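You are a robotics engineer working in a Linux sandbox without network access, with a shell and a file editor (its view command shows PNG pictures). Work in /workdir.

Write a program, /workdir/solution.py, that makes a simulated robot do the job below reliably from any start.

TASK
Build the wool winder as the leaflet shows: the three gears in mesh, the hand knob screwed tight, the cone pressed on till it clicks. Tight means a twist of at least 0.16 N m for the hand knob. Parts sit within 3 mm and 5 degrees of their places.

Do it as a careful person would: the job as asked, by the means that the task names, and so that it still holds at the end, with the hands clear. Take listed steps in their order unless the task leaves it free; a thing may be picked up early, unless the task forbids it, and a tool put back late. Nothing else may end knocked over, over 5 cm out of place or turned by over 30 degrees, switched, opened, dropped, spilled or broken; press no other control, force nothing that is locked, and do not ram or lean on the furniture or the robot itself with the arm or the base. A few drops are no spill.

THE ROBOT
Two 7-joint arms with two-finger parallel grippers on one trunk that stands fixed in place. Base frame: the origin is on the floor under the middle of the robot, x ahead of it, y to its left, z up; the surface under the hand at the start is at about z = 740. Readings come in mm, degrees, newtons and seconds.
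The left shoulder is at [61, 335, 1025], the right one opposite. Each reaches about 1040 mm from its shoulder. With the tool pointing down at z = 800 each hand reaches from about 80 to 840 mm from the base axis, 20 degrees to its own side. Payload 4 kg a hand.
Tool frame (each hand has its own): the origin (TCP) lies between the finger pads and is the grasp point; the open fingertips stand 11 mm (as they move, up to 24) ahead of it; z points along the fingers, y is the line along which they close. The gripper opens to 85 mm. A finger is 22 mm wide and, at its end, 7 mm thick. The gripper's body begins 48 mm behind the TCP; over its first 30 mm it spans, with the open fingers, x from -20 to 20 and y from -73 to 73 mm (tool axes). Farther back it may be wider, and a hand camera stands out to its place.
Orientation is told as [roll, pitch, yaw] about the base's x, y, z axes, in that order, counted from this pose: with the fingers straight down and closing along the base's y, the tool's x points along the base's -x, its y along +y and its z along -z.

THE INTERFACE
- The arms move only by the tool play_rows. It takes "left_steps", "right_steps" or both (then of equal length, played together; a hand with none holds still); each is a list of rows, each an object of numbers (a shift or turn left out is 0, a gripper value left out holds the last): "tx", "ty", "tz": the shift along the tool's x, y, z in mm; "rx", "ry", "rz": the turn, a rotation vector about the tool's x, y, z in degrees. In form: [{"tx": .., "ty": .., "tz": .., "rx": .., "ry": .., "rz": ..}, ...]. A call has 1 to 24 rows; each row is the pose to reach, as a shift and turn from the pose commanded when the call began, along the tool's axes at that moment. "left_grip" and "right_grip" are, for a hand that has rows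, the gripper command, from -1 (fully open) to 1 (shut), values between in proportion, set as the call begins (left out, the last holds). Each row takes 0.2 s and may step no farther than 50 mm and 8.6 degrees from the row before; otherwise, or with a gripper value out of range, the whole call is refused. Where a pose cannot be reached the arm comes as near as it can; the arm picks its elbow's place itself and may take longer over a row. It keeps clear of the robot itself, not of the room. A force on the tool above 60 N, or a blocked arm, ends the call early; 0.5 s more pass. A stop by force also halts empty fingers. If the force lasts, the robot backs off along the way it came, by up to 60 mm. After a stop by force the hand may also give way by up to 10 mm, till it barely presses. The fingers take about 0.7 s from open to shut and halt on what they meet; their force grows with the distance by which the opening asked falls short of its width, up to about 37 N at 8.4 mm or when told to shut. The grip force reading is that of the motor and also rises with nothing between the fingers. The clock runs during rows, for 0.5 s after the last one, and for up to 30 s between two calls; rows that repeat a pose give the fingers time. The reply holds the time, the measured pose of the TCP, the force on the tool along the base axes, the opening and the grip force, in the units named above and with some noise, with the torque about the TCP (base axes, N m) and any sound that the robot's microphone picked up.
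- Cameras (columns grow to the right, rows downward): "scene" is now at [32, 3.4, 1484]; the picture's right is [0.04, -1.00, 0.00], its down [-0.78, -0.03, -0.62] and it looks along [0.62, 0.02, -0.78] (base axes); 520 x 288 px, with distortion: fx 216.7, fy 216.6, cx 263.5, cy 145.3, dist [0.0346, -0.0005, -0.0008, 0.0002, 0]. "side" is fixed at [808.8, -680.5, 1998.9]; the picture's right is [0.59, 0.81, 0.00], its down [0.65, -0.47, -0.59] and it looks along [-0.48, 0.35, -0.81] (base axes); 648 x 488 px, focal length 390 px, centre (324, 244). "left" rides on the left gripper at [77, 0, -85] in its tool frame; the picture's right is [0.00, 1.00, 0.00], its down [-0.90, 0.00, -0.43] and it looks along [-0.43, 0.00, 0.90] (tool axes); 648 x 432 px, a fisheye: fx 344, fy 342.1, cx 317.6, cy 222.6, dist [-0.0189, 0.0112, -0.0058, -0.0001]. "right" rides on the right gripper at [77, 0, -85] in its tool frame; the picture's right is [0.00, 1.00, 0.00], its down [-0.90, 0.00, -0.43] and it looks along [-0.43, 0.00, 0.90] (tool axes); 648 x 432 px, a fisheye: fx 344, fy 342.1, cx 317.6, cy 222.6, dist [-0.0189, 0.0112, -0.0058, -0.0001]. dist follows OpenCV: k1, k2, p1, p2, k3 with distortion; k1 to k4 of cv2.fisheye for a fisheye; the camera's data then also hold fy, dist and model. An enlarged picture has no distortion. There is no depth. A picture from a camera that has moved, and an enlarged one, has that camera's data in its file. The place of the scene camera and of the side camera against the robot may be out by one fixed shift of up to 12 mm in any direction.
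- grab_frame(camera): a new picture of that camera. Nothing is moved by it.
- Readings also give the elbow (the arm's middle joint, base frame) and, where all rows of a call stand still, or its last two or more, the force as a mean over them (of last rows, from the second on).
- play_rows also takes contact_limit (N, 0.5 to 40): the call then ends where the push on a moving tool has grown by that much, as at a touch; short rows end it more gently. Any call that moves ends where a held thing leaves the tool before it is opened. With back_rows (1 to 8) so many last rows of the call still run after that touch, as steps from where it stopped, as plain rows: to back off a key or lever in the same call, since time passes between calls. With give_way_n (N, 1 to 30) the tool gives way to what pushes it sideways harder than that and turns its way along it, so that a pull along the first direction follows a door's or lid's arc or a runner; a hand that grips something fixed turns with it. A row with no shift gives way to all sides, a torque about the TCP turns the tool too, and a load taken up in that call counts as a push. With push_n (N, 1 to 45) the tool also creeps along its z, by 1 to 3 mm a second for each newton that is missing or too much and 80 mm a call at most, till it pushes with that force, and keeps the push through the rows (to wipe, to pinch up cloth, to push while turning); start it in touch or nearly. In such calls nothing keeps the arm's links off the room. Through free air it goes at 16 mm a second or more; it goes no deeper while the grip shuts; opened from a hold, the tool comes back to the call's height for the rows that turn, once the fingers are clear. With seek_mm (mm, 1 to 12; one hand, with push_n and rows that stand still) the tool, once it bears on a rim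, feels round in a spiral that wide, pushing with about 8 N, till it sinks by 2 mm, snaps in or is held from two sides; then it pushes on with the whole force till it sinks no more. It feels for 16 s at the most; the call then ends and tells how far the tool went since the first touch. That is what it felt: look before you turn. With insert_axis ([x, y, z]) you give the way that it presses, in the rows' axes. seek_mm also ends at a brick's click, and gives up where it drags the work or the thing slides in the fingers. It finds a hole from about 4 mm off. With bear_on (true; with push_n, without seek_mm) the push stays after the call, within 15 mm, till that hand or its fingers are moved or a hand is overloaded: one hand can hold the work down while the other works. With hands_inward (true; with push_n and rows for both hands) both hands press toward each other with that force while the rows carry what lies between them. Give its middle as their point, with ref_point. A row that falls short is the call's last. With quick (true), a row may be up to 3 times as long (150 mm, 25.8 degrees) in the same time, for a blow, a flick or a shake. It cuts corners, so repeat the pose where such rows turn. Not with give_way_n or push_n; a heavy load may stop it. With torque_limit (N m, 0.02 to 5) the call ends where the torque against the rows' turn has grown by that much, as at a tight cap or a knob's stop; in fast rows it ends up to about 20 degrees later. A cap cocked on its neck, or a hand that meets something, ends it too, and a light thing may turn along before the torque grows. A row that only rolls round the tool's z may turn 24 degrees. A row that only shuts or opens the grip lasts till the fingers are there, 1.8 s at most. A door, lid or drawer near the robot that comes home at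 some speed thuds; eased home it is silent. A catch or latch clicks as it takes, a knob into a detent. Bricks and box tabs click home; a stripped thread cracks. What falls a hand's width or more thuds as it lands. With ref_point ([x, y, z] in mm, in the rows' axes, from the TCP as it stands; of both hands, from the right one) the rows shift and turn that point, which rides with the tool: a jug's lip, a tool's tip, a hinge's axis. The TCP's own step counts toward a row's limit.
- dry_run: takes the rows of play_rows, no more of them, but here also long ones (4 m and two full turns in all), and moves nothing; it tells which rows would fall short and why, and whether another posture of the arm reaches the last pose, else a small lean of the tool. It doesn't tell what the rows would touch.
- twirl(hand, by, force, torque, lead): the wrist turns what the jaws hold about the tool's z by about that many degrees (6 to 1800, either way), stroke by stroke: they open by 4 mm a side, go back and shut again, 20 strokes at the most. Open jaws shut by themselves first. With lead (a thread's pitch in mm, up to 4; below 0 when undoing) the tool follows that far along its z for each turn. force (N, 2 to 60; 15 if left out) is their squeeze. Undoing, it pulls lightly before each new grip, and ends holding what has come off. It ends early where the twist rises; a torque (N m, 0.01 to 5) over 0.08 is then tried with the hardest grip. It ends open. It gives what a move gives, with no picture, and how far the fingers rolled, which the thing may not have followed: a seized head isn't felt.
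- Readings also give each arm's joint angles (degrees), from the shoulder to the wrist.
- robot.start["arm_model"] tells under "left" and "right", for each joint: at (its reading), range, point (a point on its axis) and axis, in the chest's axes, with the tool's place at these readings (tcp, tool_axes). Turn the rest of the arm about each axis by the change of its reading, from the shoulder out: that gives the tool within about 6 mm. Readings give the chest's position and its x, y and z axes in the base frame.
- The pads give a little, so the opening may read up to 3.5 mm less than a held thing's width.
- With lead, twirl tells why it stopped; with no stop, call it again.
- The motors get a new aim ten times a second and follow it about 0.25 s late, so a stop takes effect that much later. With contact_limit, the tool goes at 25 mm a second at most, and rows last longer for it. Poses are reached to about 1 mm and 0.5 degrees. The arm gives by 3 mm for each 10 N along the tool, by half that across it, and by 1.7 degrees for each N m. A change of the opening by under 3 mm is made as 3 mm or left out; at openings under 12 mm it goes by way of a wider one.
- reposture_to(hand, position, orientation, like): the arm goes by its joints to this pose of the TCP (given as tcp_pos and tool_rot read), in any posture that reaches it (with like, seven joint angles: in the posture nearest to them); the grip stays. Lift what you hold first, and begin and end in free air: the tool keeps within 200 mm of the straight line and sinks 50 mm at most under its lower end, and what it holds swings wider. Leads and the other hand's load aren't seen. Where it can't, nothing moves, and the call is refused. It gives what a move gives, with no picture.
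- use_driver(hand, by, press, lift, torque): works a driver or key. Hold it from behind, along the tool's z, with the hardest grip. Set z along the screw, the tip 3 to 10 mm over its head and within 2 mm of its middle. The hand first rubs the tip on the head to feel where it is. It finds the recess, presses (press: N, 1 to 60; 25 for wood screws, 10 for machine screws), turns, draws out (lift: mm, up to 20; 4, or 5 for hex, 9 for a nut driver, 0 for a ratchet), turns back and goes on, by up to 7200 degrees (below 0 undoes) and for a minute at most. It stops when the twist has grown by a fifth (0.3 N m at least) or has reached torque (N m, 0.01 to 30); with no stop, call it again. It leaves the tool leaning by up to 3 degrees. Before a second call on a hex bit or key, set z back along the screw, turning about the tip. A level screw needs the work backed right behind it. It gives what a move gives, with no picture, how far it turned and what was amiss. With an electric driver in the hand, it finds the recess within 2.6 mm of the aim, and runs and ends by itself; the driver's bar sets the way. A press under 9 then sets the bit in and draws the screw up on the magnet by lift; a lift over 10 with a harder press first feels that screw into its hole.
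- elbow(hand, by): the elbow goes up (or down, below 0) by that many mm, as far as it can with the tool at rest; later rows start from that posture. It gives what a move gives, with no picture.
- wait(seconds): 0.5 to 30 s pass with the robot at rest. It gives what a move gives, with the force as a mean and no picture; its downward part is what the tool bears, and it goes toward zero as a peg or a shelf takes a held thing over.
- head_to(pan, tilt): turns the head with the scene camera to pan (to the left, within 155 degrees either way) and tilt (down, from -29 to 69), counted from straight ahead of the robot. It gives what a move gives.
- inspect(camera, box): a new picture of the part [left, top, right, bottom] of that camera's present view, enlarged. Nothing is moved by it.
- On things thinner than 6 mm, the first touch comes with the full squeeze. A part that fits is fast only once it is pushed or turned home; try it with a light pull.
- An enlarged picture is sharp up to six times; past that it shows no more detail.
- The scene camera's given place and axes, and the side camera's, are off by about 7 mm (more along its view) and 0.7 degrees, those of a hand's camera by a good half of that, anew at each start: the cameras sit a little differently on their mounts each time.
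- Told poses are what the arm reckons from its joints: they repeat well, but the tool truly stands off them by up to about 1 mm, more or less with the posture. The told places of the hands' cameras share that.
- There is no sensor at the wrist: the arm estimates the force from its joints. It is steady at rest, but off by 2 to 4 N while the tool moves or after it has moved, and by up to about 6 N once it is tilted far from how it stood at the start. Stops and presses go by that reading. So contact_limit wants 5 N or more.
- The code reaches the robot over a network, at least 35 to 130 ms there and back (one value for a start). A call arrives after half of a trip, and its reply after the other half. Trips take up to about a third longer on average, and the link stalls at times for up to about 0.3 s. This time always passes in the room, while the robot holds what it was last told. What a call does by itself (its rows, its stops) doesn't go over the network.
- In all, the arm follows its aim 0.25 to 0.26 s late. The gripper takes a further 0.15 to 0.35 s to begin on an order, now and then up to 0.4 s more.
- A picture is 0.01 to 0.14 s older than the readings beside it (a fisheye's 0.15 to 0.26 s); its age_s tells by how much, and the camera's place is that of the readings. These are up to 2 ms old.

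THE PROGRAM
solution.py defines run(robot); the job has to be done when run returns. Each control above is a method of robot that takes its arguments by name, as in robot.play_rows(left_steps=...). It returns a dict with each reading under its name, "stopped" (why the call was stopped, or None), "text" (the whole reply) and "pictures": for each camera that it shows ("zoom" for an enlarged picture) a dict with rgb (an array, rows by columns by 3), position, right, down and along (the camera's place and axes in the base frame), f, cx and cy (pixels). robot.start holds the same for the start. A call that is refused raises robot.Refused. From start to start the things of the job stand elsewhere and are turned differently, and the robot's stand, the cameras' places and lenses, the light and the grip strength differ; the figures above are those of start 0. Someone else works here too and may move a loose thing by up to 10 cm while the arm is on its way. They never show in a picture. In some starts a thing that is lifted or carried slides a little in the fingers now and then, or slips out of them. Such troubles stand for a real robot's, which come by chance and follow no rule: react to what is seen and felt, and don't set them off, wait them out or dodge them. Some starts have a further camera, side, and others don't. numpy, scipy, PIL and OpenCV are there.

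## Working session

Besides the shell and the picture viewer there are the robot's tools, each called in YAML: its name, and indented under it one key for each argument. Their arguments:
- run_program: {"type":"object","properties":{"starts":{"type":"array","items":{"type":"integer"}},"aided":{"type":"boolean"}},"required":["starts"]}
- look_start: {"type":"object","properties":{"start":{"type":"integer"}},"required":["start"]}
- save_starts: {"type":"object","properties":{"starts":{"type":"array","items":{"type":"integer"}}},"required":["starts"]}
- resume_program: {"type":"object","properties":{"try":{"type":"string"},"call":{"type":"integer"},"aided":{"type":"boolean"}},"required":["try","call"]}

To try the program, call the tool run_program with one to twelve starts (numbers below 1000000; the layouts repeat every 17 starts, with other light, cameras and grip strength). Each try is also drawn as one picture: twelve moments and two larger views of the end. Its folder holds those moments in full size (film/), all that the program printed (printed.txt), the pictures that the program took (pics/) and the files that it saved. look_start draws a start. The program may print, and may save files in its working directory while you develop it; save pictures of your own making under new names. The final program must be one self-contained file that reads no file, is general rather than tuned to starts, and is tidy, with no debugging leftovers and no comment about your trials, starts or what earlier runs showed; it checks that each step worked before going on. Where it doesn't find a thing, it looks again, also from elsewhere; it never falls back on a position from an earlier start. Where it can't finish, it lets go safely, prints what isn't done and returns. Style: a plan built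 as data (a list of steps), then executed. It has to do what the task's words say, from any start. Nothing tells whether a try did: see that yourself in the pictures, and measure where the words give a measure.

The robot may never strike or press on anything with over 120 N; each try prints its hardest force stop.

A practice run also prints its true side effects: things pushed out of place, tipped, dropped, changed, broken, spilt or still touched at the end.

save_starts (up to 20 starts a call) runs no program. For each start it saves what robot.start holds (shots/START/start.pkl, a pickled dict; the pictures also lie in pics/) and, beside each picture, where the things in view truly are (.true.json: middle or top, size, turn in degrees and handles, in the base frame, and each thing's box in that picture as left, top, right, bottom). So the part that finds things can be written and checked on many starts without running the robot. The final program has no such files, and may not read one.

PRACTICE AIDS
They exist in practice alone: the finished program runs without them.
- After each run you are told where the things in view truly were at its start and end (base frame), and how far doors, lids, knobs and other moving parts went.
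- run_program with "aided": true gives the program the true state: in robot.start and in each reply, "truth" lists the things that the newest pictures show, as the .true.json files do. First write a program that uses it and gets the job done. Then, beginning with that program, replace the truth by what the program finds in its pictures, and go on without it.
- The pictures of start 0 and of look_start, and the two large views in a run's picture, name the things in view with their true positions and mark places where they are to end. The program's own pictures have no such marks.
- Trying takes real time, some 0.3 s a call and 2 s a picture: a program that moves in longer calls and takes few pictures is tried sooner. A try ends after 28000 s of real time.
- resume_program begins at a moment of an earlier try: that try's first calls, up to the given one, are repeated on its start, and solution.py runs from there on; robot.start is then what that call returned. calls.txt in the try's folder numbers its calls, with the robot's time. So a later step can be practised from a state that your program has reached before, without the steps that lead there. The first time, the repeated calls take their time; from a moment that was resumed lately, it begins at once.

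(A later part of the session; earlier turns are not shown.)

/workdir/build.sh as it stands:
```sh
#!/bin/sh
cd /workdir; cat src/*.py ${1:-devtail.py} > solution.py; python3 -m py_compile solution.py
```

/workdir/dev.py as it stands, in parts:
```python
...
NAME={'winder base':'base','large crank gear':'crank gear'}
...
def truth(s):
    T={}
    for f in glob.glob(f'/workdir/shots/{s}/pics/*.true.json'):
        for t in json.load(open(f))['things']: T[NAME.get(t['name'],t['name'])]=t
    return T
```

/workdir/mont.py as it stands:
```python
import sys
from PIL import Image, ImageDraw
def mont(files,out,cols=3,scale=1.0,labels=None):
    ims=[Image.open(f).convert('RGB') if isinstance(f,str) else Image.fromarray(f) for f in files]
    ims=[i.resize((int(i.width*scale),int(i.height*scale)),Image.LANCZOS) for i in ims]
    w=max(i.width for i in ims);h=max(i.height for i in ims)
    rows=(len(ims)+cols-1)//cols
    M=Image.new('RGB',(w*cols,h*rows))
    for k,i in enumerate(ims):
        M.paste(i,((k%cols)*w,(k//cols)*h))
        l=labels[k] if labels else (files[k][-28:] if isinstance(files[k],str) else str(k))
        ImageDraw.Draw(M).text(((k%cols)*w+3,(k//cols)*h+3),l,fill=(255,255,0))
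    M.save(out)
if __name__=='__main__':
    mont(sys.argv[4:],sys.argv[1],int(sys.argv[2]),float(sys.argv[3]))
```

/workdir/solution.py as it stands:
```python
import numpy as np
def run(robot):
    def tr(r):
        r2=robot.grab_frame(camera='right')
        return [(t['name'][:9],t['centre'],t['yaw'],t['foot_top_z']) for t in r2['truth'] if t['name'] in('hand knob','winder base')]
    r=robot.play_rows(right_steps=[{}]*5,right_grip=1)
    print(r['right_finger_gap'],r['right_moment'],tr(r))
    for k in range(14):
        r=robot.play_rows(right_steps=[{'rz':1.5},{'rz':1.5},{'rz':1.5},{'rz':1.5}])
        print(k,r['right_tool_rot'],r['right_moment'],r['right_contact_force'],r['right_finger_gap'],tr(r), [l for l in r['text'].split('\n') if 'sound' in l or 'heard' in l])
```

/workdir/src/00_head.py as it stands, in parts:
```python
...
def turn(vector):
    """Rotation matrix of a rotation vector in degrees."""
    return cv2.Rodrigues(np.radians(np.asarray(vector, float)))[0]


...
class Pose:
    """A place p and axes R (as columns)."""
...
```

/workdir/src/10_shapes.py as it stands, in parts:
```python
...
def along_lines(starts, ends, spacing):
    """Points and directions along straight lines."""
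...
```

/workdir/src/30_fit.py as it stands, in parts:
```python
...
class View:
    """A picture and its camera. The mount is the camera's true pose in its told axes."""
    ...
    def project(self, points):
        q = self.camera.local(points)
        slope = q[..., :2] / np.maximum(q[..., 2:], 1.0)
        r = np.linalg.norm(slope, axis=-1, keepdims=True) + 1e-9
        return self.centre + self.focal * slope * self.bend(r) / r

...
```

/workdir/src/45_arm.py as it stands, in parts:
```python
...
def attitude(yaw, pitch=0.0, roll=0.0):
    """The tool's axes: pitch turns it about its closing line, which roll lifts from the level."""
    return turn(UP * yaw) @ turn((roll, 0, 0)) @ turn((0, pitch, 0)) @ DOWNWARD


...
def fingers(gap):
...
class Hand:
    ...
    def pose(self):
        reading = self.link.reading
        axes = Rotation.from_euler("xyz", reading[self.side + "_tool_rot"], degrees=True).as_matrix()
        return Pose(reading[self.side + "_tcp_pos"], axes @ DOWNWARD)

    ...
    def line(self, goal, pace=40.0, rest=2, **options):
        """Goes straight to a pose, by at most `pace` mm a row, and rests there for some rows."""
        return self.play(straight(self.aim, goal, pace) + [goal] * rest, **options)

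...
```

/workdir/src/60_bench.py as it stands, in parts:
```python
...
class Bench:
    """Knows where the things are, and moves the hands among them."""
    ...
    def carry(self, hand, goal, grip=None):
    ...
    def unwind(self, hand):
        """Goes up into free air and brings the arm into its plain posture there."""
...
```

resume_program:
  try: "009_start13"
  call: 115
  aided: true

```text
start 13: the program ran to its end; ended at 425 s after 30 calls; force stops 0; side effects: ww nut is still touched; picture: runs/011_start13/film.png
truly, at the start (base frame, mm): winder base middle [569.0, -167.0, 779.0], turned -18.0 degrees; large crank gear middle [677.0, 222.0, 769.0], turned -169.0 degrees; idler gear middle [557.0, 242.0, 760.0], turned -63.0 degrees; spindle gear middle [619.0, 84.0, 778.0], turned 39.0 degrees; thrust ring middle [638.0, -435.0, 757.0], turned -95.0 degrees; platter middle [700.0, -345.0, 758.0], turned -95.0 degrees; yarn guide middle [707.0, -446.0, 790.0], turned -95.0 degrees; hand knob middle [545.0, -382.0, 756.0], turned -166.0 degrees; winding cone middle [586.0, -330.0, 793.0], turned -95.0 degrees; gear board middle [621.0, 165.0, 744.0], turned -90.0 degrees; winder parts board middle [642.0, -380.0, 752.0], turned -95.0 degrees
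truly, at the end (base frame, mm): winder base middle [569.0, -167.0, 779.0], turned -18.0 degrees; large crank gear middle [505.0, -146.0, 777.0], turned -25.0 degrees; idler gear middle [577.0, -170.0, 779.0], turned 48.0 degrees; spindle gear middle [616.0, -188.0, 803.0], turned 18.0 degrees; thrust ring middle [505.0, -146.0, 800.0], turned -62.0 degrees; platter middle [700.0, -345.0, 758.0], turned -95.0 degrees; yarn guide middle [707.0, -446.0, 790.0], turned -95.0 degrees; hand knob middle [505.0, -146.0, 812.0], turned -138.0 degrees; winding cone middle [586.0, -330.0, 793.0], turned -95.0 degrees; winder parts board middle [642.0, -380.0, 752.0], turned -95.0 degrees; gear board middle [621.0, 164.0, 744.0], turned -90.0 degrees; wool winder leaflet middle [901.0, -113.0, 873.0], turned -96.0 degrees
0])] []
1 [1.2, 0.3, 151.4] [-0.03, -0.12, 0.28] [-0.9, -0.4, 0.5] 27.2 [('winder ba', [569.0, -167.0, 779.0], -18.0, [740.0, 818.0]), ('hand knob', [505.0, -146.0, 812.0], -134.0, [804.0, 820.0])] []
2 [1.2, 0.5, 150.0] [0.06, -0.14, 0.27] [-0.7, -0.2, 0.3] 27.2 [('winder ba', [569.0, -167.0, 779.0], -18.0, [740.0, 818.0]), ('hand knob', [505.0, -146.0, 812.0], -135.0, [804.0, 820.0])] []
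3 [1.2, 0.4, 148.6] [0.13, -0.2, 0.34] [-0.4, -0.4, 0.3] 27.2 [('winder ba', [569.0, -167.0, 779.0], -18.0, [740.0, 818.0]), ('hand knob', [505.0, -146.0, 812.0], -136.0, [804.0, 820.0])] []
4 [1.1, 0.5, 146.9] [0.16, -0.1, 0.47] [0.1, -0.9, 0.1] 27.2 [('winder ba', [569.0, -167.0, 779.0], -18.0, [740.0, 818.0]), ('hand knob', [505.0, -146.0, 812.0], -138.0, [804.0, 820.0])] []
5 [1.1, 0.5, 145.8] [0.29, -0.06, 0.61] [-0.5, -1.6, 1.0] 27.2 [('winder ba', [569.0, -167.0, 779.0], -18.0, [740.0, 818.0]), ('hand knob', [505.0, -146.0, 812.0], -138.0, [804.0, 820.0])] []
6 [1.0, 0.8, 144.3] [0.22, 0.01, 0.53] [0.8, -1.1, 0.8] 27.2 [('winder ba', [569.0, -167.0, 779.0], -18.0, [740.0, 818.0]), ('hand knob', [505.0, -146.0, 812.0], -138.0, [804.0, 820.0])] []
7 [1.0, 0.7, 143.1] [0.24, 0.14, 0.67] [0.0, -1.5, 0.1] 27.6 [('winder ba', [569.0, -167.0, 779.0], -18.0, [740.0, 818.0]), ('hand knob', [505.0, -146.0, 812.0], -138.0, [804.0, 820.0])] []
8 [1.0, 0.7, 141.6] [0.31, 0.04, 0.51] [-0.1, -1.8, 0.5] 27.6 [('winder ba', [569.0, -167.0, 779.0], -18.0, [740.0, 818.0]), ('hand knob', [505.0, -146.0, 812.0], -138.0, [804.0, 820.0])] []
9 [1.0, 0.6, 140.1] [0.16, 0.02, 0.57] [-0.7, -0.7, 0.2] 27.6 [('winder ba', [569.0, -167.0, 779.0], -18.0, [740.0, 818.0]), ('hand knob', [505.0, -146.0, 812.0], -138.0, [804.0, 820.0])] []
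10 [0.9, 0.6, 138.2] [0.04, -0.21, 0.59] [-0.4, -1.2, 0.2] 27.6 [('winder ba', [569.0, -167.0, 779.0], -18.0, [740.0, 818.0]), ('hand knob', [505.0, -146.0, 812.0], -138.0, [804.0, 820.0])] []
11 [0.8, 0.5, 136.9] [-0.04, -0.05, 0.56] [-0.2, -0.3, 1.0] 27.9 [('winder ba', [569.0, -167.0, 779.0], -18.0, [740.0, 818.0]), ('hand knob', [505.0, -146.0, 812.0], -138.0, [804.0, 820.0])] []
12 [0.8, 0.5, 135.2] [0.1, -0.03, 0.48] [-0.2, -1.2, 0.8] 27.9 [('winder ba', [569.0, -167.0, 779.0], -18.0, [740.0, 818.0]), ('hand knob', [505.0, -146.0, 812.0], -138.0, [804.0, 820.0])] []
13 [0.7, 1.0, 133.5] [0.17, -0.16, 0.38] [-1.1, -0.5, 0.9] 27.9 [('winder ba', [569.0, -167.0, 779.0], -18.0, [740.0, 818.0]), ('hand knob', [505.0, -146.0, 812.0], -138.0, [804.0, 820.0])] []
```

```bash
cd /workdir && cat > surveytail.py <<'EOF'

import pickle
def log(*a, view=None): print(*a)
def run(robot):
    bench=Bench(robot); out={}
    for hand in bench.hands:
        hand.line(Pose(np.r_[hand.aim.p[:2],1120],hand.aim.R))
        if hand.contorted: bench.unwind(hand)
    for hand in bench.hands:
        bench.carry(hand,Pose((400,500*hand.outward,1120),attitude(100*hand.outward)))
    robot.head_to(pan=0,tilt=53)
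    out['scene']=robot.grab_frame(camera='scene')['pictures']['scene']
    cx,cy=out['scene']['cx'],out['scene']['cy']
    for k,u in enumerate((cx-150,cx-10)):
        r=robot.inspect(camera='scene',box=[round(u),round(cy-95),round(u+160),round(cy+65)])
        out['zoom%d'%k]=r['pictures']['zoom']
    bench.places['leaflet']=Pose((1150,0,TABLE),turn(UP*90))
    for hand in bench.hands:
        bench.carry(hand,Pose((560,140*hand.outward,1100),attitude(90*hand.outward)))
        out[hand.side]=robot.grab_frame(camera=hand.side)['pictures'][hand.side]; out[hand.side+'_pose']=(hand.pose.p,hand.pose.R)
        bench.carry(hand,Pose((400,500*hand.outward,1120),attitude(100*hand.outward)))
    out['truth']=robot.grab_frame(camera='scene').get('truth')
    pickle.dump(out,open('survey.pkl','wb'))
EOF
./build.sh surveytail.py
```

```text
(no output)
```

run_program:
  starts: [17,18,19,20,21,22,23,24,25]
  aided: true

```text
start 17: the program ran to its end; ended at 37 s after 20 calls; force stops 0; side effects: none; picture: runs/012_start17/film.png
truly, at the start (base frame, mm): winder base middle [567.0, -51.0, 779.0], turned 41.0 degrees; large crank gear middle [701.0, 245.0, 769.0], turned 144.0 degrees; idler gear middle [555.0, 306.0, 759.0], turned 108.0 degrees; spindle gear middle [586.0, 195.0, 778.0], turned 18.0 degrees; thrust ring middle [655.0, -406.0, 757.0], turned -84.0 degrees; platter middle [650.0, -288.0, 758.0], turned 22.0 degrees; yarn guide middle [725.0, -404.0, 790.0], turned -84.0 degrees; hand knob middle [475.0, -365.0, 748.0], turned 139.0 degrees; winding cone middle [510.0, -284.0, 760.0], turned 85.0 degrees; gear board middle [640.0, 205.0, 744.0], turned -90.0 degrees; winder parts board middle [649.0, -351.0, 752.0],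 turned -84.0 degrees
truly, at the end (base frame, mm): winder base middle [567.0, -51.0, 779.0], turned 41.0 degrees; large crank gear middle [701.0, 245.0, 769.0], turned 144.0 degrees; idler gear middle [555.0, 306.0, 759.0], turned 108.0 degrees; spindle gear middle [586.0, 195.0, 778.0], turned 18.0 degrees; thrust ring middle [655.0, -406.0, 757.0], turned -84.0 degrees; platter middle [650.0, -288.0, 758.0], turned 22.0 degrees; yarn guide middle [725.0, -404.0, 790.0], turned -84.0 degrees; hand knob middle [475.0, -365.0, 748.0], turned 139.0 degrees; winding cone middle [510.0, -284.0, 760.0], turned 85.0 degrees

start 18: the program ran to its end; ended at 38 s after 20 calls; force stops 0; side effects: none; picture: runs/012_start18/film.png
truly, at the start (base frame, mm): winder base middle [562.0, -38.0, 779.0], turned 146.0 degrees; large crank gear middle [689.0, 298.0, 769.0], turned -106.0 degrees; idler gear middle [481.0, 358.0, 759.0], turned 82.0 degrees; spindle gear middle [544.0, 116.0, 770.0], turned 80.0 degrees; thrust ring middle [592.0, -341.0, 757.0], turned -89.0 degrees; platter middle [645.0, -245.0, 758.0], turned -89.0 degrees; yarn guide middle [664.0, -316.0, 789.0], turned -55.0 degrees; hand knob middle [429.0, -291.0, 748.0], turned 137.0 degrees; winding cone middle [536.0, -272.0, 764.0], turned -150.0 degrees; gear board middle [595.0, 262.0, 744.0], turned -87.0 degrees; winder parts board middle [591.0, -286.0, 752.0], turned -89.0 degrees; wool winder leaflet middle [857.0, -5.0, 873.0], turned -93.0 degrees
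truly, at the end (base frame, mm): winder base middle [562.0, -38.0, 779.0], turned 146.0 degrees; large crank gear middle [689.0, 298.0, 769.0], turned -106.0 degrees; idler gear middle [481.0, 358.0, 759.0], turned 82.0 degrees; spindle gear middle [544.0, 116.0, 770.0], turned 80.0 degrees; thrust ring middle [592.0, -341.0, 757.0], turned -89.0 degrees; platter middle [645.0, -245.0, 758.0], turned -89.0 degrees; yarn guide middle [664.0, -316.0, 789.0], turned -55.0 degrees; hand knob middle [429.0, -291.0, 748.0], turned 137.0 degrees; winding cone middle [536.0, -272.0, 764.0], turned -150.0 degrees

start 19: the program ran to its end; ended at 37 s after 20 calls; force stops 0; side effects: none; picture: runs/012_start19/film.png
truly, at the start (base frame, mm): winder base middle [580.0, 30.0, 779.0], turned 29.0 degrees; large crank gear middle [664.0, 338.0, 769.0], turned -78.0 degrees; idler gear middle [563.0, 331.0, 760.0], turned -10.0 degrees; spindle gear middle [605.0, 214.0, 778.0], turned 152.0 degrees; thrust ring middle [640.0, -280.0, 757.0], turned -90.0 degrees; platter middle [696.0, -163.0, 758.0], turned -132.0 degrees; yarn guide middle [697.0, -377.0, 750.0], turned -51.0 degrees; hand knob middle [485.0, -253.0, 748.0], turned 148.0 degrees; winding cone middle [554.0, -195.0, 764.0], turned 42.0 degrees; winder parts board middle [640.0, -225.0, 752.0], turned -90.0 degrees; gear board middle [629.0, 310.0, 744.0], turned -78.0 degrees; wool winder leaflet middle [888.0, 69.0, 873.0], turned -87.0 degrees
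truly, at the end (base frame, mm): winder base middle [580.0, 30.0, 779.0], turned 29.0 degrees; large crank gear middle [664.0, 338.0, 769.0], turned -78.0 degrees; idler gear middle [563.0, 331.0, 760.0], turned -10.0 degrees; spindle gear middle [605.0, 214.0, 778.0], turned 152.0 degrees; thrust ring middle [640.0, -280.0, 757.0], turned -90.0 degrees; platter middle [696.0, -163.0, 758.0], turned -132.0 degrees; yarn guide middle [697.0, -377.0, 750.0], turned -51.0 degrees; hand knob middle [485.0, -253.0, 748.0], turned 148.0 degrees; winding cone middle [554.0, -195.0, 764.0], turned 42.0 degrees

start 20: the program ran to its end; ended at 52 s after 24 calls; force stops 0; side effects: none; picture: runs/012_start20/film.png
truly, at the start (base frame, mm): winder base middle [592.0, -68.0, 779.0], turned 155.0 degrees; large crank gear middle [721.0, 293.0, 769.0], turned 164.0 degrees; idler gear middle [533.0, 259.0, 760.0], turned -98.0 degrees; spindle gear middle [584.0, 136.0, 778.0], turned -137.0 degrees; thrust ring middle [640.0, -380.0, 757.0], turned -90.0 degrees; platter middle [672.0, -268.0, 758.0], turned 94.0 degrees; yarn guide middle [600.0, -461.0, 749.0], turned -19.0 degrees; hand knob middle [465.0, -372.0, 748.0], turned 68.0 degrees; winding cone middle [555.0, -283.0, 764.0], turned 82.0 degrees; winder parts board middle [640.0, -325.0, 752.0], turned -90.0 degrees; gear board middle [643.0, 227.0, 744.0], turned -84.0 degrees
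truly, at the end (base frame, mm): winder base middle [592.0, -68.0, 779.0], turned 155.0 degrees; large crank gear middle [721.0, 293.0, 769.0], turned 164.0 degrees; idler gear middle [533.0, 259.0, 760.0], turned -98.0 degrees; spindle gear middle [584.0, 136.0, 778.0], turned -137.0 degrees; thrust ring middle [640.0, -380.0, 757.0], turned -90.0 degrees; platter middle [672.0, -268.0, 758.0], turned 94.0 degrees; yarn guide middle [600.0, -461.0, 749.0], turned -19.0 degrees; hand knob middle [465.0, -372.0, 748.0], turned 68.0 degrees; winding cone middle [555.0, -283.0, 764.0], turned 82.0 degrees
unwound right [ 417.8 -479.  1144.8] [-28.4, 10.3, -7.3, 77.0, 1.4, 92.7, 79.1]

start 21: the program ran to its end; ended at 43 s after 22 calls; force stops 0; side effects: none; picture: runs/012_start21/film.png
truly, at the start (base frame, mm): winder base middle [580.0, -85.0, 779.0], turned 2.0 degrees; large crank gear middle [732.0, 287.0, 769.0], turned -80.0 degrees; idler gear middle [547.0, 298.0, 760.0], turned 52.0 degrees; spindle gear middle [594.0, 41.0, 753.0], turned -171.0 degrees; thrust ring middle [640.0, -380.0, 757.0], turned -90.0 degrees; platter middle [695.0, -285.0, 758.0], turned -90.0 degrees; yarn guide middle [651.0, -418.0, 789.0], turned 1.0 degrees; hand knob middle [501.0, -339.0, 748.0], turned 34.0 degrees; winding cone middle [551.0, -268.0, 764.0], turned 157.0 degrees; winder parts board middle [640.0, -325.0, 752.0], turned -90.0 degrees; gear board middle [640.0, 202.0, 744.0], turned -92.0 degrees
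truly, at the end (base frame, mm): winder base middle [580.0, -85.0, 779.0], turned 2.0 degrees; large crank gear middle [732.0, 287.0, 769.0], turned -80.0 degrees; idler gear middle [547.0, 298.0, 760.0], turned 52.0 degrees; spindle gear middle [594.0, 41.0, 753.0], turned -171.0 degrees; thrust ring middle [640.0, -380.0, 757.0], turned -90.0 degrees; platter middle [695.0, -285.0, 758.0], turned -90.0 degrees; yarn guide middle [651.0, -418.0, 789.0], turned 1.0 degrees; hand knob middle [501.0, -339.0, 748.0], turned 34.0 degrees; winding cone middle [551.0, -268.0, 764.0], turned 157.0 degrees

start 22: the program ran to its end; ended at 36 s after 19 calls; force stops 0; side effects: none; picture: runs/012_start22/film.png
truly, at the start (base frame, mm): winder base middle [617.0, 25.0, 779.0], turned 153.0 degrees; large crank gear middle [697.0, 285.0, 769.0], turned 149.0 degrees; idler gear middle [540.0, 291.0, 760.0], turned 76.0 degrees; spindle gear middle [669.0, 166.0, 770.0], turned -11.0 degrees; thrust ring middle [664.0, -282.0, 757.0], turned -89.0 degrees; platter middle [705.0, -200.0, 758.0], turned 62.0 degrees; yarn guide middle [707.0, -305.0, 789.0], turned -69.0 degrees; hand knob middle [476.0, -259.0, 748.0], turned 128.0 degrees; winding cone middle [562.0, -169.0, 764.0], turned -173.0 degrees; winder parts board middle [662.0, -227.0, 752.0], turned -89.0 degrees; gear board middle [641.0, 312.0, 744.0], turned -90.0 degrees
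truly, at the end (base frame, mm): winder base middle [617.0, 25.0, 779.0], turned 153.0 degrees; large crank gear middle [697.0, 285.0, 769.0], turned 149.0 degrees; idler gear middle [540.0, 291.0, 760.0], turned 76.0 degrees; spindle gear middle [669.0, 166.0, 770.0], turned -11.0 degrees; thrust ring middle [664.0, -282.0, 757.0], turned -89.0 degrees; platter middle [705.0, -200.0, 758.0], turned 62.0 degrees; yarn guide middle [707.0, -305.0, 789.0], turned -69.0 degrees; hand knob middle [476.0, -259.0, 748.0], turned 128.0 degrees; winding cone middle [562.0, -169.0, 764.0], turned -173.0 degrees

start 23: the program ran to its end; ended at 36 s after 20 calls; force stops 0; side effects: none; picture: runs/012_start23/film.png
truly, at the start (base frame, mm): winder base middle [559.0, 62.0, 779.0], turned -166.0 degrees; large crank gear middle [740.0, 359.0, 769.0], turned 113.0 degrees; idler gear middle [614.0, 348.0, 760.0], turned -36.0 degrees; spindle gear middle [610.0, 277.0, 778.0], turned 101.0 degrees; thrust ring middle [640.0, -280.0, 757.0], turned -90.0 degrees; platter middle [695.0, -185.0, 758.0], turned -90.0 degrees; yarn guide middle [651.0, -329.0, 781.0], turned -141.0 degrees; hand knob middle [492.0, -260.0, 748.0], turned 3.0 degrees; winding cone middle [491.0, -150.0, 760.0], turned 102.0 degrees; winder parts board middle [640.0, -225.0, 752.0], turned -90.0 degrees; gear board middle [638.0, 302.0, 744.0], turned -84.0 degrees
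truly, at the end (base frame, mm): winder base middle [559.0, 62.0, 779.0], turned -166.0 degrees; large crank gear middle [740.0, 359.0, 769.0], turned 113.0 degrees; idler gear middle [614.0, 348.0, 760.0], turned -36.0 degrees; spindle gear middle [610.0, 277.0, 778.0], turned 101.0 degrees; thrust ring middle [640.0, -280.0, 757.0], turned -90.0 degrees; platter middle [695.0, -185.0, 758.0], turned -90.0 degrees; yarn guide middle [651.0, -329.0, 781.0], turned -141.0 degrees; hand knob middle [492.0, -260.0, 748.0], turned 3.0 degrees; winding cone middle [491.0, -150.0, 760.0], turned 102.0 degrees

start 24: the program ran to its end; ended at 36 s after 19 calls; force stops 0; side effects: none; picture: runs/012_start24/film.png
truly, at the start (base frame, mm): winder base middle [536.0, -8.0, 779.0], turned 177.0 degrees; large crank gear middle [666.0, 360.0, 769.0], turned 18.0 degrees; idler gear middle [515.0, 407.0, 759.0], turned 56.0 degrees; spindle gear middle [538.0, 235.0, 778.0], turned 3.0 degrees; thrust ring middle [590.0, -280.0, 757.0], turned -90.0 degrees; platter middle [607.0, -157.0, 758.0], turned -19.0 degrees; yarn guide middle [705.0, -314.0, 755.0], turned 23.0 degrees; hand knob middle [426.0, -259.0, 748.0], turned -124.0 degrees; winding cone middle [425.0, -148.0, 756.0], turned -67.0 degrees; winder parts board middle [590.0, -225.0, 752.0], turned -90.0 degrees; gear board middle [603.0, 320.0, 744.0], turned -80.0 degrees
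truly, at the end (base frame, mm): winder base middle [536.0, -8.0, 779.0], turned 177.0 degrees; large crank gear middle [666.0, 360.0, 769.0], turned 18.0 degrees; idler gear middle [515.0, 407.0, 759.0], turned 56.0 degrees; spindle gear middle [538.0, 235.0, 778.0], turned 3.0 degrees; thrust ring middle [590.0, -280.0, 757.0], turned -90.0 degrees; platter middle [607.0, -157.0, 758.0], turned -19.0 degrees; yarn guide middle [705.0, -314.0, 755.0], turned 23.0 degrees; hand knob middle [426.0, -259.0, 748.0], turned -124.0 degrees; winding cone middle [425.0, -148.0, 756.0], turned -67.0 degrees

start 25: the program ran to its end; ended at 36 s after 19 calls; force stops 0; side effects: none; picture: runs/012_start25/film.png
truly, at the start (base frame, mm): winder base middle [529.0, 71.0, 779.0], turned -166.0 degrees; large crank gear middle [629.0, 314.0, 769.0], turned -173.0 degrees; idler gear middle [498.0, 385.0, 760.0], turned -106.0 degrees; spindle gear middle [537.0, 261.0, 778.0], turned -78.0 degrees; thrust ring middle [588.0, -292.0, 757.0], turned -97.0 degrees; platter middle [654.0, -204.0, 758.0], turned -97.0 degrees; yarn guide middle [657.0, -305.0, 790.0], turned -97.0 degrees; hand knob middle [430.0, -234.0, 748.0], turned -108.0 degrees; winding cone middle [526.0, -200.0, 764.0], turned 141.0 degrees; winder parts board middle [595.0, -237.0, 752.0], turned -97.0 degrees; gear board middle [596.0, 319.0, 744.0], turned -78.0 degrees; wool winder leaflet middle [855.0, -61.0, 873.0], turned -94.0 degrees
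truly, at the end (base frame, mm): winder base middle [529.0, 71.0, 779.0], turned -166.0 degrees; large crank gear middle [629.0, 314.0, 769.0], turned -173.0 degrees; idler gear middle [498.0, 385.0, 760.0], turned -106.0 degrees; spindle gear middle [537.0, 261.0, 778.0], turned -78.0 degrees; thrust ring middle [588.0, -292.0, 757.0], turned -97.0 degrees; platter middle [654.0, -204.0, 758.0], turned -97.0 degrees; yarn guide middle [657.0, -305.0, 790.0], turned -97.0 degrees; hand knob middle [430.0, -234.0, 748.0], turned -108.0 degrees; winding cone middle [526.0, -200.0, 764.0], turned 141.0 degrees
```

run_program:
  starts: [26,27,28,29,30,31,32,33]
  aided: true

```text
start 26: the program ran to its end; ended at 35 s after 19 calls; force stops 0; side effects: none; picture: runs/013_start26/film.png
truly, at the start (base frame, mm): winder base middle [580.0, 9.0, 779.0], turned -1.0 degrees; large crank gear middle [640.0, 421.0, 769.0], turned -85.0 degrees; idler gear middle [495.0, 453.0, 760.0], turned -20.0 degrees; spindle gear middle [526.0, 273.0, 778.0], turned -13.0 degrees; thrust ring middle [600.0, -234.0, 757.0], turned -96.0 degrees; platter middle [621.0, -142.0, 758.0], turned 106.0 degrees; yarn guide middle [538.0, -262.0, 789.0], turned -69.0 degrees; hand knob middle [434.0, -226.0, 748.0], turned 8.0 degrees; winding cone middle [420.0, -122.0, 756.0], turned 114.0 degrees; winder parts board middle [606.0, -179.0, 752.0], turned -96.0 degrees; gear board middle [590.0, 354.0, 744.0], turned -94.0 degrees
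truly, at the end (base frame, mm): winder base middle [580.0, 9.0, 779.0], turned -1.0 degrees; large crank gear middle [640.0, 421.0, 769.0], turned -85.0 degrees; idler gear middle [495.0, 453.0, 760.0], turned -20.0 degrees; spindle gear middle [526.0, 273.0, 778.0], turned -13.0 degrees; thrust ring middle [600.0, -234.0, 757.0], turned -96.0 degrees; platter middle [621.0, -142.0, 758.0], turned 106.0 degrees; yarn guide middle [538.0, -262.0, 789.0], turned -69.0 degrees; hand knob middle [434.0, -226.0, 748.0], turned 8.0 degrees; winding cone middle [420.0, -122.0, 756.0], turned 114.0 degrees; gear board middle [590.0, 354.0, 744.0], turned -94.0 degrees

start 27: the program ran to its end; ended at 41 s after 22 calls; force stops 0; side effects: none; picture: runs/013_start27/film.png
truly, at the start (base frame, mm): winder base middle [672.0, -59.0, 779.0], turned 107.0 degrees; large crank gear middle [588.0, -273.0, 769.0], turned 92.0 degrees; idler gear middle [730.0, -350.0, 760.0], turned 90.0 degrees; spindle gear middle [730.0, -260.0, 778.0], turned 90.0 degrees; thrust ring middle [666.0, 291.0, 757.0], turned 87.0 degrees; platter middle [594.0, 168.0, 758.0], turned 131.0 degrees; yarn guide middle [758.0, 323.0, 789.0], turned -84.0 degrees; hand knob middle [814.0, 270.0, 748.0], turned 76.0 degrees; winding cone middle [738.0, 211.0, 764.0], turned -62.0 degrees; wool winder leaflet middle [396.0, -88.0, 873.0], turned 93.0 degrees; gear board middle [660.0, -305.0, 744.0], turned 90.0 degrees
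truly, at the end (base frame, mm): winder base middle [672.0, -59.0, 779.0], turned 107.0 degrees; large crank gear middle [588.0, -273.0, 769.0], turned 92.0 degrees; idler gear middle [730.0, -350.0, 760.0], turned 90.0 degrees; spindle gear middle [730.0, -260.0, 778.0], turned 90.0 degrees; thrust ring middle [666.0, 291.0, 757.0], turned 87.0 degrees; platter middle [594.0, 168.0, 758.0], turned 131.0 degrees; yarn guide middle [758.0, 323.0, 789.0], turned -84.0 degrees; hand knob middle [814.0, 270.0, 748.0], turned 76.0 degrees; winding cone middle [738.0, 211.0, 764.0], turned -62.0 degrees

start 28: the program ran to its end; ended at 35 s after 19 calls; force stops 0; side effects: none; picture: runs/013_start28/film.png
truly, at the start (base frame, mm): winder base middle [571.0, 87.0, 779.0], turned -47.0 degrees; large crank gear middle [623.0, 425.0, 769.0], turned 97.0 degrees; idler gear middle [510.0, 421.0, 760.0], turned 131.0 degrees; spindle gear middle [502.0, 267.0, 778.0], turned -119.0 degrees; thrust ring middle [587.0, -238.0, 757.0], turned -94.0 degrees; platter middle [594.0, -143.0, 758.0], turned 110.0 degrees; yarn guide middle [687.0, -260.0, 789.0], turned -116.0 degrees; hand knob middle [493.0, -255.0, 756.0], turned -133.0 degrees; winding cone middle [454.0, -155.0, 760.0], turned -118.0 degrees; winder parts board middle [591.0, -183.0, 752.0], turned -94.0 degrees; gear board middle [580.0, 350.0, 744.0], turned -93.0 degrees; wool winder leaflet middle [844.0, 139.0, 873.0], turned -83.0 degrees
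truly, at the end (base frame, mm): winder base middle [571.0, 87.0, 779.0], turned -47.0 degrees; large crank gear middle [623.0, 425.0, 769.0], turned 97.0 degrees; idler gear middle [510.0, 421.0, 760.0], turned 131.0 degrees; spindle gear middle [502.0, 267.0, 778.0], turned -119.0 degrees; thrust ring middle [587.0, -238.0, 757.0], turned -94.0 degrees; platter middle [594.0, -143.0, 758.0], turned 110.0 degrees; yarn guide middle [687.0, -260.0, 789.0], turned -116.0 degrees; hand knob middle [493.0, -255.0, 756.0], turned -133.0 degrees; winding cone middle [454.0, -155.0, 760.0], turned -118.0 degrees; gear board middle [580.0, 350.0, 744.0], turned -93.0 degrees

start 29: the program ran to its end; ended at 44 s after 22 calls; force stops 0; side effects: none; picture: runs/013_start29/film.png
truly, at the start (base frame, mm): winder base middle [542.0, -18.0, 779.0], turned 59.0 degrees; large crank gear middle [608.0, 324.0, 769.0], turned -32.0 degrees; idler gear middle [488.0, 308.0, 760.0], turned -96.0 degrees; spindle gear middle [613.0, 111.0, 759.0], turned -168.0 degrees; thrust ring middle [593.0, -332.0, 757.0], turned -94.0 degrees; platter middle [655.0, -241.0, 758.0], turned -94.0 degrees; yarn guide middle [637.0, -349.0, 789.0], turned -130.0 degrees; hand knob middle [461.0, -350.0, 748.0], turned -41.0 degrees; winding cone middle [433.0, -295.0, 756.0], turned 45.0 degrees; gear board middle [582.0, 250.0, 744.0], turned -86.0 degrees; wool winder leaflet middle [825.0, 81.0, 873.0], turned -90.0 degrees; winder parts board middle [597.0, -277.0, 752.0], turned -94.0 degrees
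truly, at the end (base frame, mm): winder base middle [542.0, -18.0, 779.0], turned 59.0 degrees; large crank gear middle [608.0, 324.0, 769.0], turned -32.0 degrees; idler gear middle [488.0, 308.0, 760.0], turned -96.0 degrees; spindle gear middle [613.0, 111.0, 759.0], turned -168.0 degrees; thrust ring middle [593.0, -332.0, 757.0], turned -94.0 degrees; platter middle [655.0, -241.0, 758.0], turned -94.0 degrees; yarn guide middle [637.0, -349.0, 789.0], turned -130.0 degrees; hand knob middle [461.0, -350.0, 748.0], turned -41.0 degrees; winding cone middle [433.0, -295.0, 756.0], turned 45.0 degrees
unwound right [ 444.6 -327.7 1144.8] [-0.5, 9.8, -1.1, 77.4, 0.3, 92.9, 79.7]

start 30: the program ran to its end; ended at 45 s after 22 calls; force stops 0; side effects: none; picture: runs/013_start30/film.png
truly, at the start (base frame, mm): winder base middle [569.0, -167.0, 779.0], turned -18.0 degrees; large crank gear middle [677.0, 222.0, 769.0], turned -169.0 degrees; idler gear middle [557.0, 242.0, 760.0], turned -63.0 degrees; spindle gear middle [619.0, 84.0, 778.0], turned 39.0 degrees; thrust ring middle [638.0, -435.0, 757.0], turned -95.0 degrees; platter middle [700.0, -345.0, 758.0], turned -95.0 degrees; yarn guide middle [707.0, -446.0, 790.0], turned -95.0 degrees; hand knob middle [545.0, -382.0, 756.0], turned -166.0 degrees; winding cone middle [586.0, -330.0, 793.0], turned -95.0 degrees; winder parts board middle [642.0, -380.0, 752.0], turned -95.0 degrees; gear board middle [621.0, 165.0, 744.0], turned -90.0 degrees
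truly, at the end (base frame, mm): winder base middle [569.0, -167.0, 779.0], turned -18.0 degrees; large crank gear middle [677.0, 222.0, 769.0], turned -169.0 degrees; idler gear middle [557.0, 242.0, 760.0], turned -63.0 degrees; spindle gear middle [619.0, 84.0, 778.0], turned 39.0 degrees; thrust ring middle [638.0, -435.0, 757.0], turned -95.0 degrees; platter middle [700.0, -345.0, 758.0], turned -95.0 degrees; yarn guide middle [707.0, -446.0, 790.0], turned -95.0 degrees; hand knob middle [545.0, -382.0, 756.0], turned -166.0 degrees; winding cone middle [586.0, -330.0, 793.0], turned -95.0 degrees

start 31: the program ran to its end; ended at 53 s after 24 calls; force stops 0; side effects: none; picture: runs/013_start31/film.png
truly, at the start (base frame, mm): winder base middle [535.0, -63.0, 779.0], turned -162.0 degrees; large crank gear middle [654.0, 305.0, 769.0], turned 13.0 degrees; idler gear middle [480.0, 270.0, 760.0], turned -110.0 degrees; spindle gear middle [511.0, 180.0, 778.0], turned -89.0 degrees; thrust ring middle [590.0, -380.0, 757.0], turned -90.0 degrees; platter middle [659.0, -225.0, 757.0], turned 47.0 degrees; yarn guide middle [486.0, -462.0, 750.0], turned -15.0 degrees; hand knob middle [418.0, -338.0, 748.0], turned 4.0 degrees; winding cone middle [507.0, -254.0, 764.0], turned 89.0 degrees; winder parts board middle [590.0, -325.0, 752.0], turned -90.0 degrees; gear board middle [580.0, 226.0, 744.0], turned -89.0 degrees
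truly, at the end (base frame, mm): winder base middle [535.0, -63.0, 779.0], turned -162.0 degrees; large crank gear middle [654.0, 305.0, 769.0], turned 13.0 degrees; idler gear middle [480.0, 270.0, 760.0], turned -110.0 degrees; spindle gear middle [511.0, 180.0, 778.0], turned -89.0 degrees; thrust ring middle [590.0, -380.0, 757.0], turned -90.0 degrees; platter middle [659.0, -225.0, 757.0], turned 47.0 degrees; yarn guide middle [486.0, -462.0, 750.0], turned -15.0 degrees; hand knob middle [418.0, -338.0, 748.0], turned 4.0 degrees; winding cone middle [507.0, -254.0, 764.0], turned 89.0 degrees
unwound right [ 411.5 -485.1 1145.1] [-29.8, 10.1, -7.3, 77.2, 1.2, 93.0, 79.4]

start 32: the program ran to its end; ended at 36 s after 19 calls; force stops 0; side effects: none; picture: runs/013_start32/film.png
truly, at the start (base frame, mm): winder base middle [523.0, 97.0, 779.0], turned 80.0 degrees; large crank gear middle [652.0, 445.0, 769.0], turned -40.0 degrees; idler gear middle [485.0, 451.0, 760.0], turned 107.0 degrees; spindle gear middle [513.0, 284.0, 778.0], turned -164.0 degrees; thrust ring middle [565.0, -242.0, 757.0], turned -83.0 degrees; platter middle [608.0, -141.0, 758.0], turned -83.0 degrees; yarn guide middle [614.0, -244.0, 789.0], turned 148.0 degrees; hand knob middle [514.0, -273.0, 756.0], turned -40.0 degrees; winding cone middle [498.0, -157.0, 764.0], turned -40.0 degrees; gear board middle [584.0, 359.0, 744.0], turned -90.0 degrees; winder parts board middle [558.0, -187.0, 752.0], turned -83.0 degrees; wool winder leaflet middle [842.0, 10.0, 873.0], turned -82.0 degrees
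truly, at the end (base frame, mm): winder base middle [523.0, 97.0, 779.0], turned 80.0 degrees; large crank gear middle [652.0, 445.0, 769.0], turned -40.0 degrees; idler gear middle [485.0, 451.0, 760.0], turned 107.0 degrees; spindle gear middle [513.0, 284.0, 778.0], turned -164.0 degrees; thrust ring middle [565.0, -242.0, 757.0], turned -83.0 degrees; platter middle [608.0, -141.0, 758.0], turned -83.0 degrees; yarn guide middle [614.0, -244.0, 789.0], turned 148.0 degrees; hand knob middle [514.0, -273.0, 756.0], turned -40.0 degrees; winding cone middle [498.0, -157.0, 764.0], turned -40.0 degrees; gear board middle [584.0, 359.0, 744.0], turned -90.0 degrees

start 33: the program ran to its end; ended at 35 s after 19 calls; force stops 0; side effects: none; picture: runs/013_start33/film.png
truly, at the start (base frame, mm): winder base middle [734.0, 43.0, 779.0], turned -82.0 degrees; large crank gear middle [738.0, 301.0, 769.0], turned 126.0 degrees; idler gear middle [605.0, 340.0, 760.0], turned 79.0 degrees; spindle gear middle [608.0, 241.0, 778.0], turned -19.0 degrees; thrust ring middle [704.0, -290.0, 757.0], turned -86.0 degrees; platter middle [729.0, -196.0, 758.0], turned 105.0 degrees; yarn guide middle [747.0, -323.0, 789.0], turned -6.0 degrees; hand knob middle [527.0, -236.0, 748.0], turned 123.0 degrees; winding cone middle [638.0, -194.0, 793.0], turned -86.0 degrees; winder parts board middle [701.0, -235.0, 752.0], turned -86.0 degrees; gear board middle [698.0, 308.0, 744.0], turned -99.0 degrees
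truly, at the end (base frame, mm): winder base middle [734.0, 43.0, 779.0], turned -82.0 degrees; large crank gear middle [738.0, 301.0, 769.0], turned 126.0 degrees; idler gear middle [605.0, 340.0, 760.0], turned 79.0 degrees; spindle gear middle [608.0, 241.0, 778.0], turned -19.0 degrees; thrust ring middle [704.0, -290.0, 757.0], turned -86.0 degrees; platter middle [729.0, -196.0, 758.0], turned 105.0 degrees; yarn guide middle [747.0, -323.0, 789.0], turned -6.0 degrees; hand knob middle [527.0, -236.0, 748.0], turned 123.0 degrees; winding cone middle [638.0, -194.0, 793.0], turned -86.0 degrees
```

```bash
cd /workdir && python3 - <<'EOF'
from mont import mont
import pickle, glob
ims=[];lab=[]
for s in (19,27,29):
    d=pickle.load(open(glob.glob(f'runs/01?_start{s}/survey.pkl')[0],'rb'))
    for c in ('zoom0','zoom1','left'):
        ims.append(d[c]['rgb']); lab.append(f'{s} {c}')
mont(ims,'v/a.png',3,0.8,lab)
EOF
```

```text
(no output)
```

View /workdir/v/a.png

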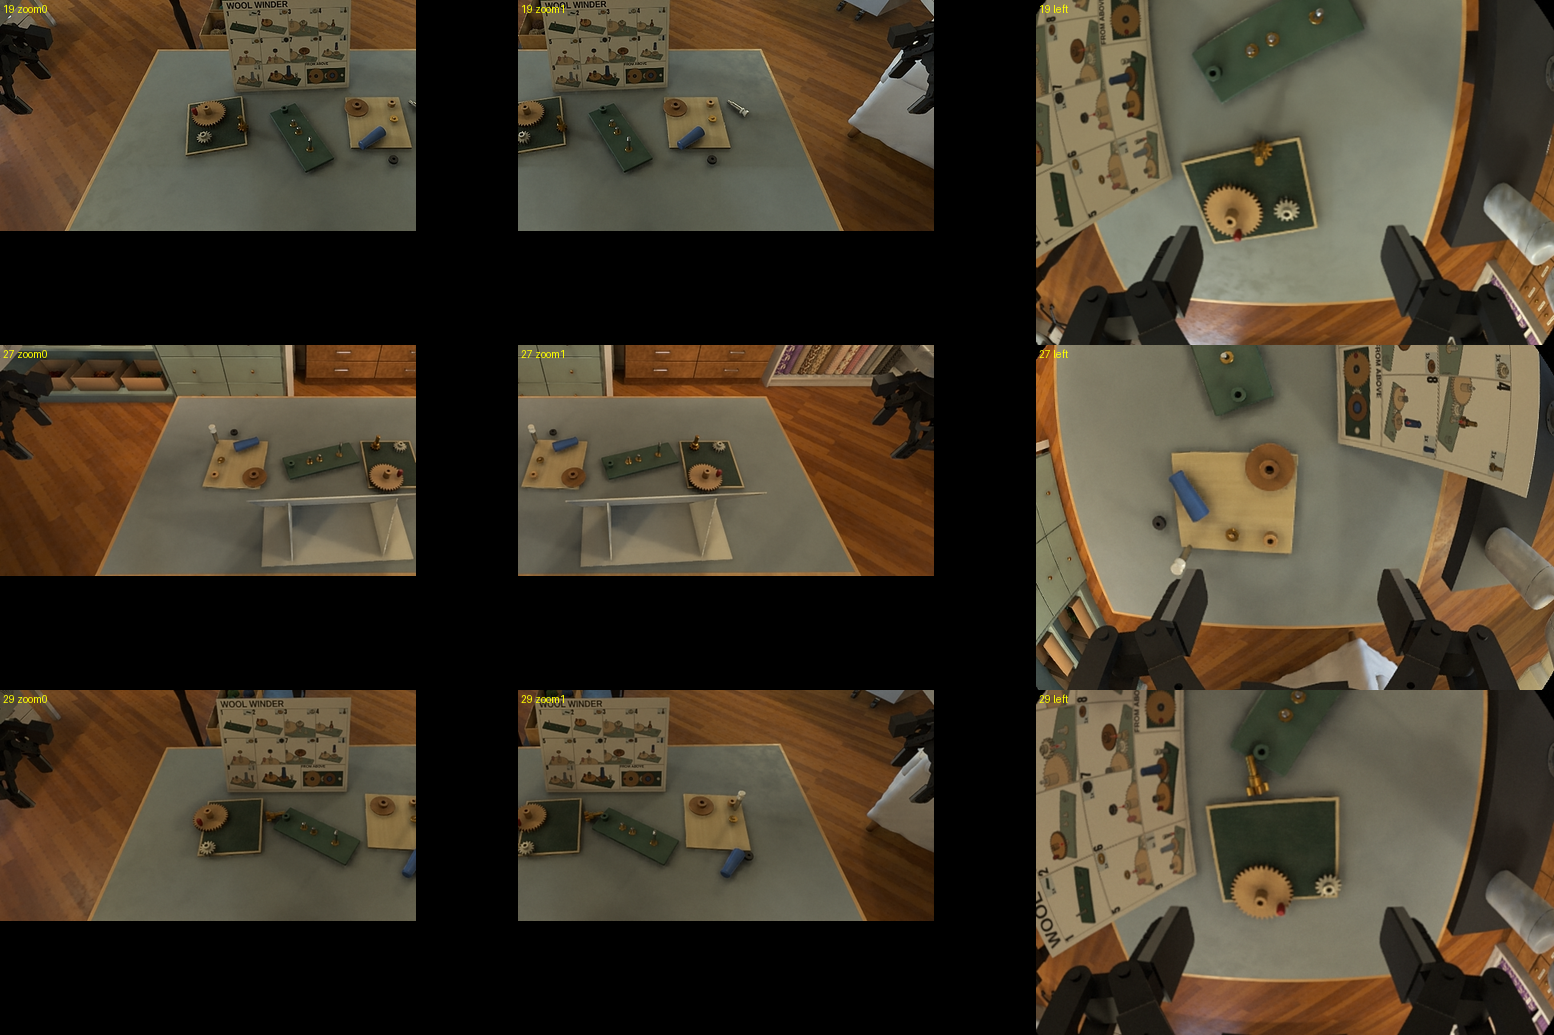

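```bash
cd /workdir && cat >> dev.py <<'EOF'
def survey(L):
    d=pickle.load(open(glob.glob(f'/workdir/runs/01[23]_start{L+17}/survey.pkl')[0],'rb'))
    st=pickle.load(open(f'/workdir/shots/{L}/start.pkl','rb'))
    T=truth(L)
    for t in d['truth'] or []: T.setdefault(NAME.get(t['name'],t['name']),t)
    views={k:View(d[k]) for k in ('scene','zoom0','zoom1','left','right')}
    for h in HANDS:
        views[h].blockers=[(fingers(85),Pose(*d[h+'_pose']))]
        v=View(st['pictures'][h]); R=Rotation.from_euler('xyz',st[h+'_tool_rot'],degrees=True).as_matrix()@DOWNWARD
        v.blockers=[(fingers(85),Pose(st[h+'_tcp_pos'],R))]; views['s'+h]=v
    return views,T
EOF
python3 - <<'EOF'
from dev import *
ims=[]
for L in range(17):
    V,T=survey(L); print(L,T.get('leaflet',{}).get('centre'),T.get('leaflet',{}).get('yaw'),end='; ')
# leaflet wireframe guess
def wire(v,pose,k=2):
    im=cv2.resize((255*(v.rgb/255.)**.7).astype(np.uint8),None,fx=k,fy=k,interpolation=cv2.INTER_CUBIC)
    s=math.tan(math.radians(20))
    segs=[((-210,-96,2),(210,-96,2)),((-210,-96,2),(-210,YT,265)),((210,-96,2),(210,YT,265)),((-210,YT,265),(210,YT,265)),((-210,96,2),(210,96,2)),((-210,96,2),(-210,-96,2)),((210,96,2),(210,-96,2))]
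    P,_=along_lines([a for a,b in segs],[b for a,b in segs],8)
    for u,w in v.project(pose(P)): cv2.circle(im,(int((u+.5)*k),int((w+.5)*k)),1,(255,0,255),-1)
    return im
YT=27
for L,c in ((10,'zoom1'),(10,'sright'),(12,'zoom0'),(12,'left')):
    V,T=survey(L); t=T['leaflet']; ims.append(wire(V[c],Pose((*t['centre'][:2],740),turn(UP*t['yaw'])),1.5))
mont(ims,'v/a.png',2,0.9)
EOF
```

```text
0 None None; 1 [857.0, -5.0, 873.0] -93.0; 2 [888.0, 69.0, 873.0] -87.0; 3 None None; 4 None None; 5 None None; 6 [888.0, 0.0, 873.0] -92.0; 7 [869.0, 125.0, 873.0] -90.0; 8 [855.0, -61.0, 873.0] -94.0; 9 None None; 10 [396.0, -88.0, 873.0] 93.0; 11 None None; 12 [825.0, 81.0, 873.0] -90.0; 13 None None; 14 [852.0, -129.0, 873.0] -95.0; 15 None None; 16 None None; 
```

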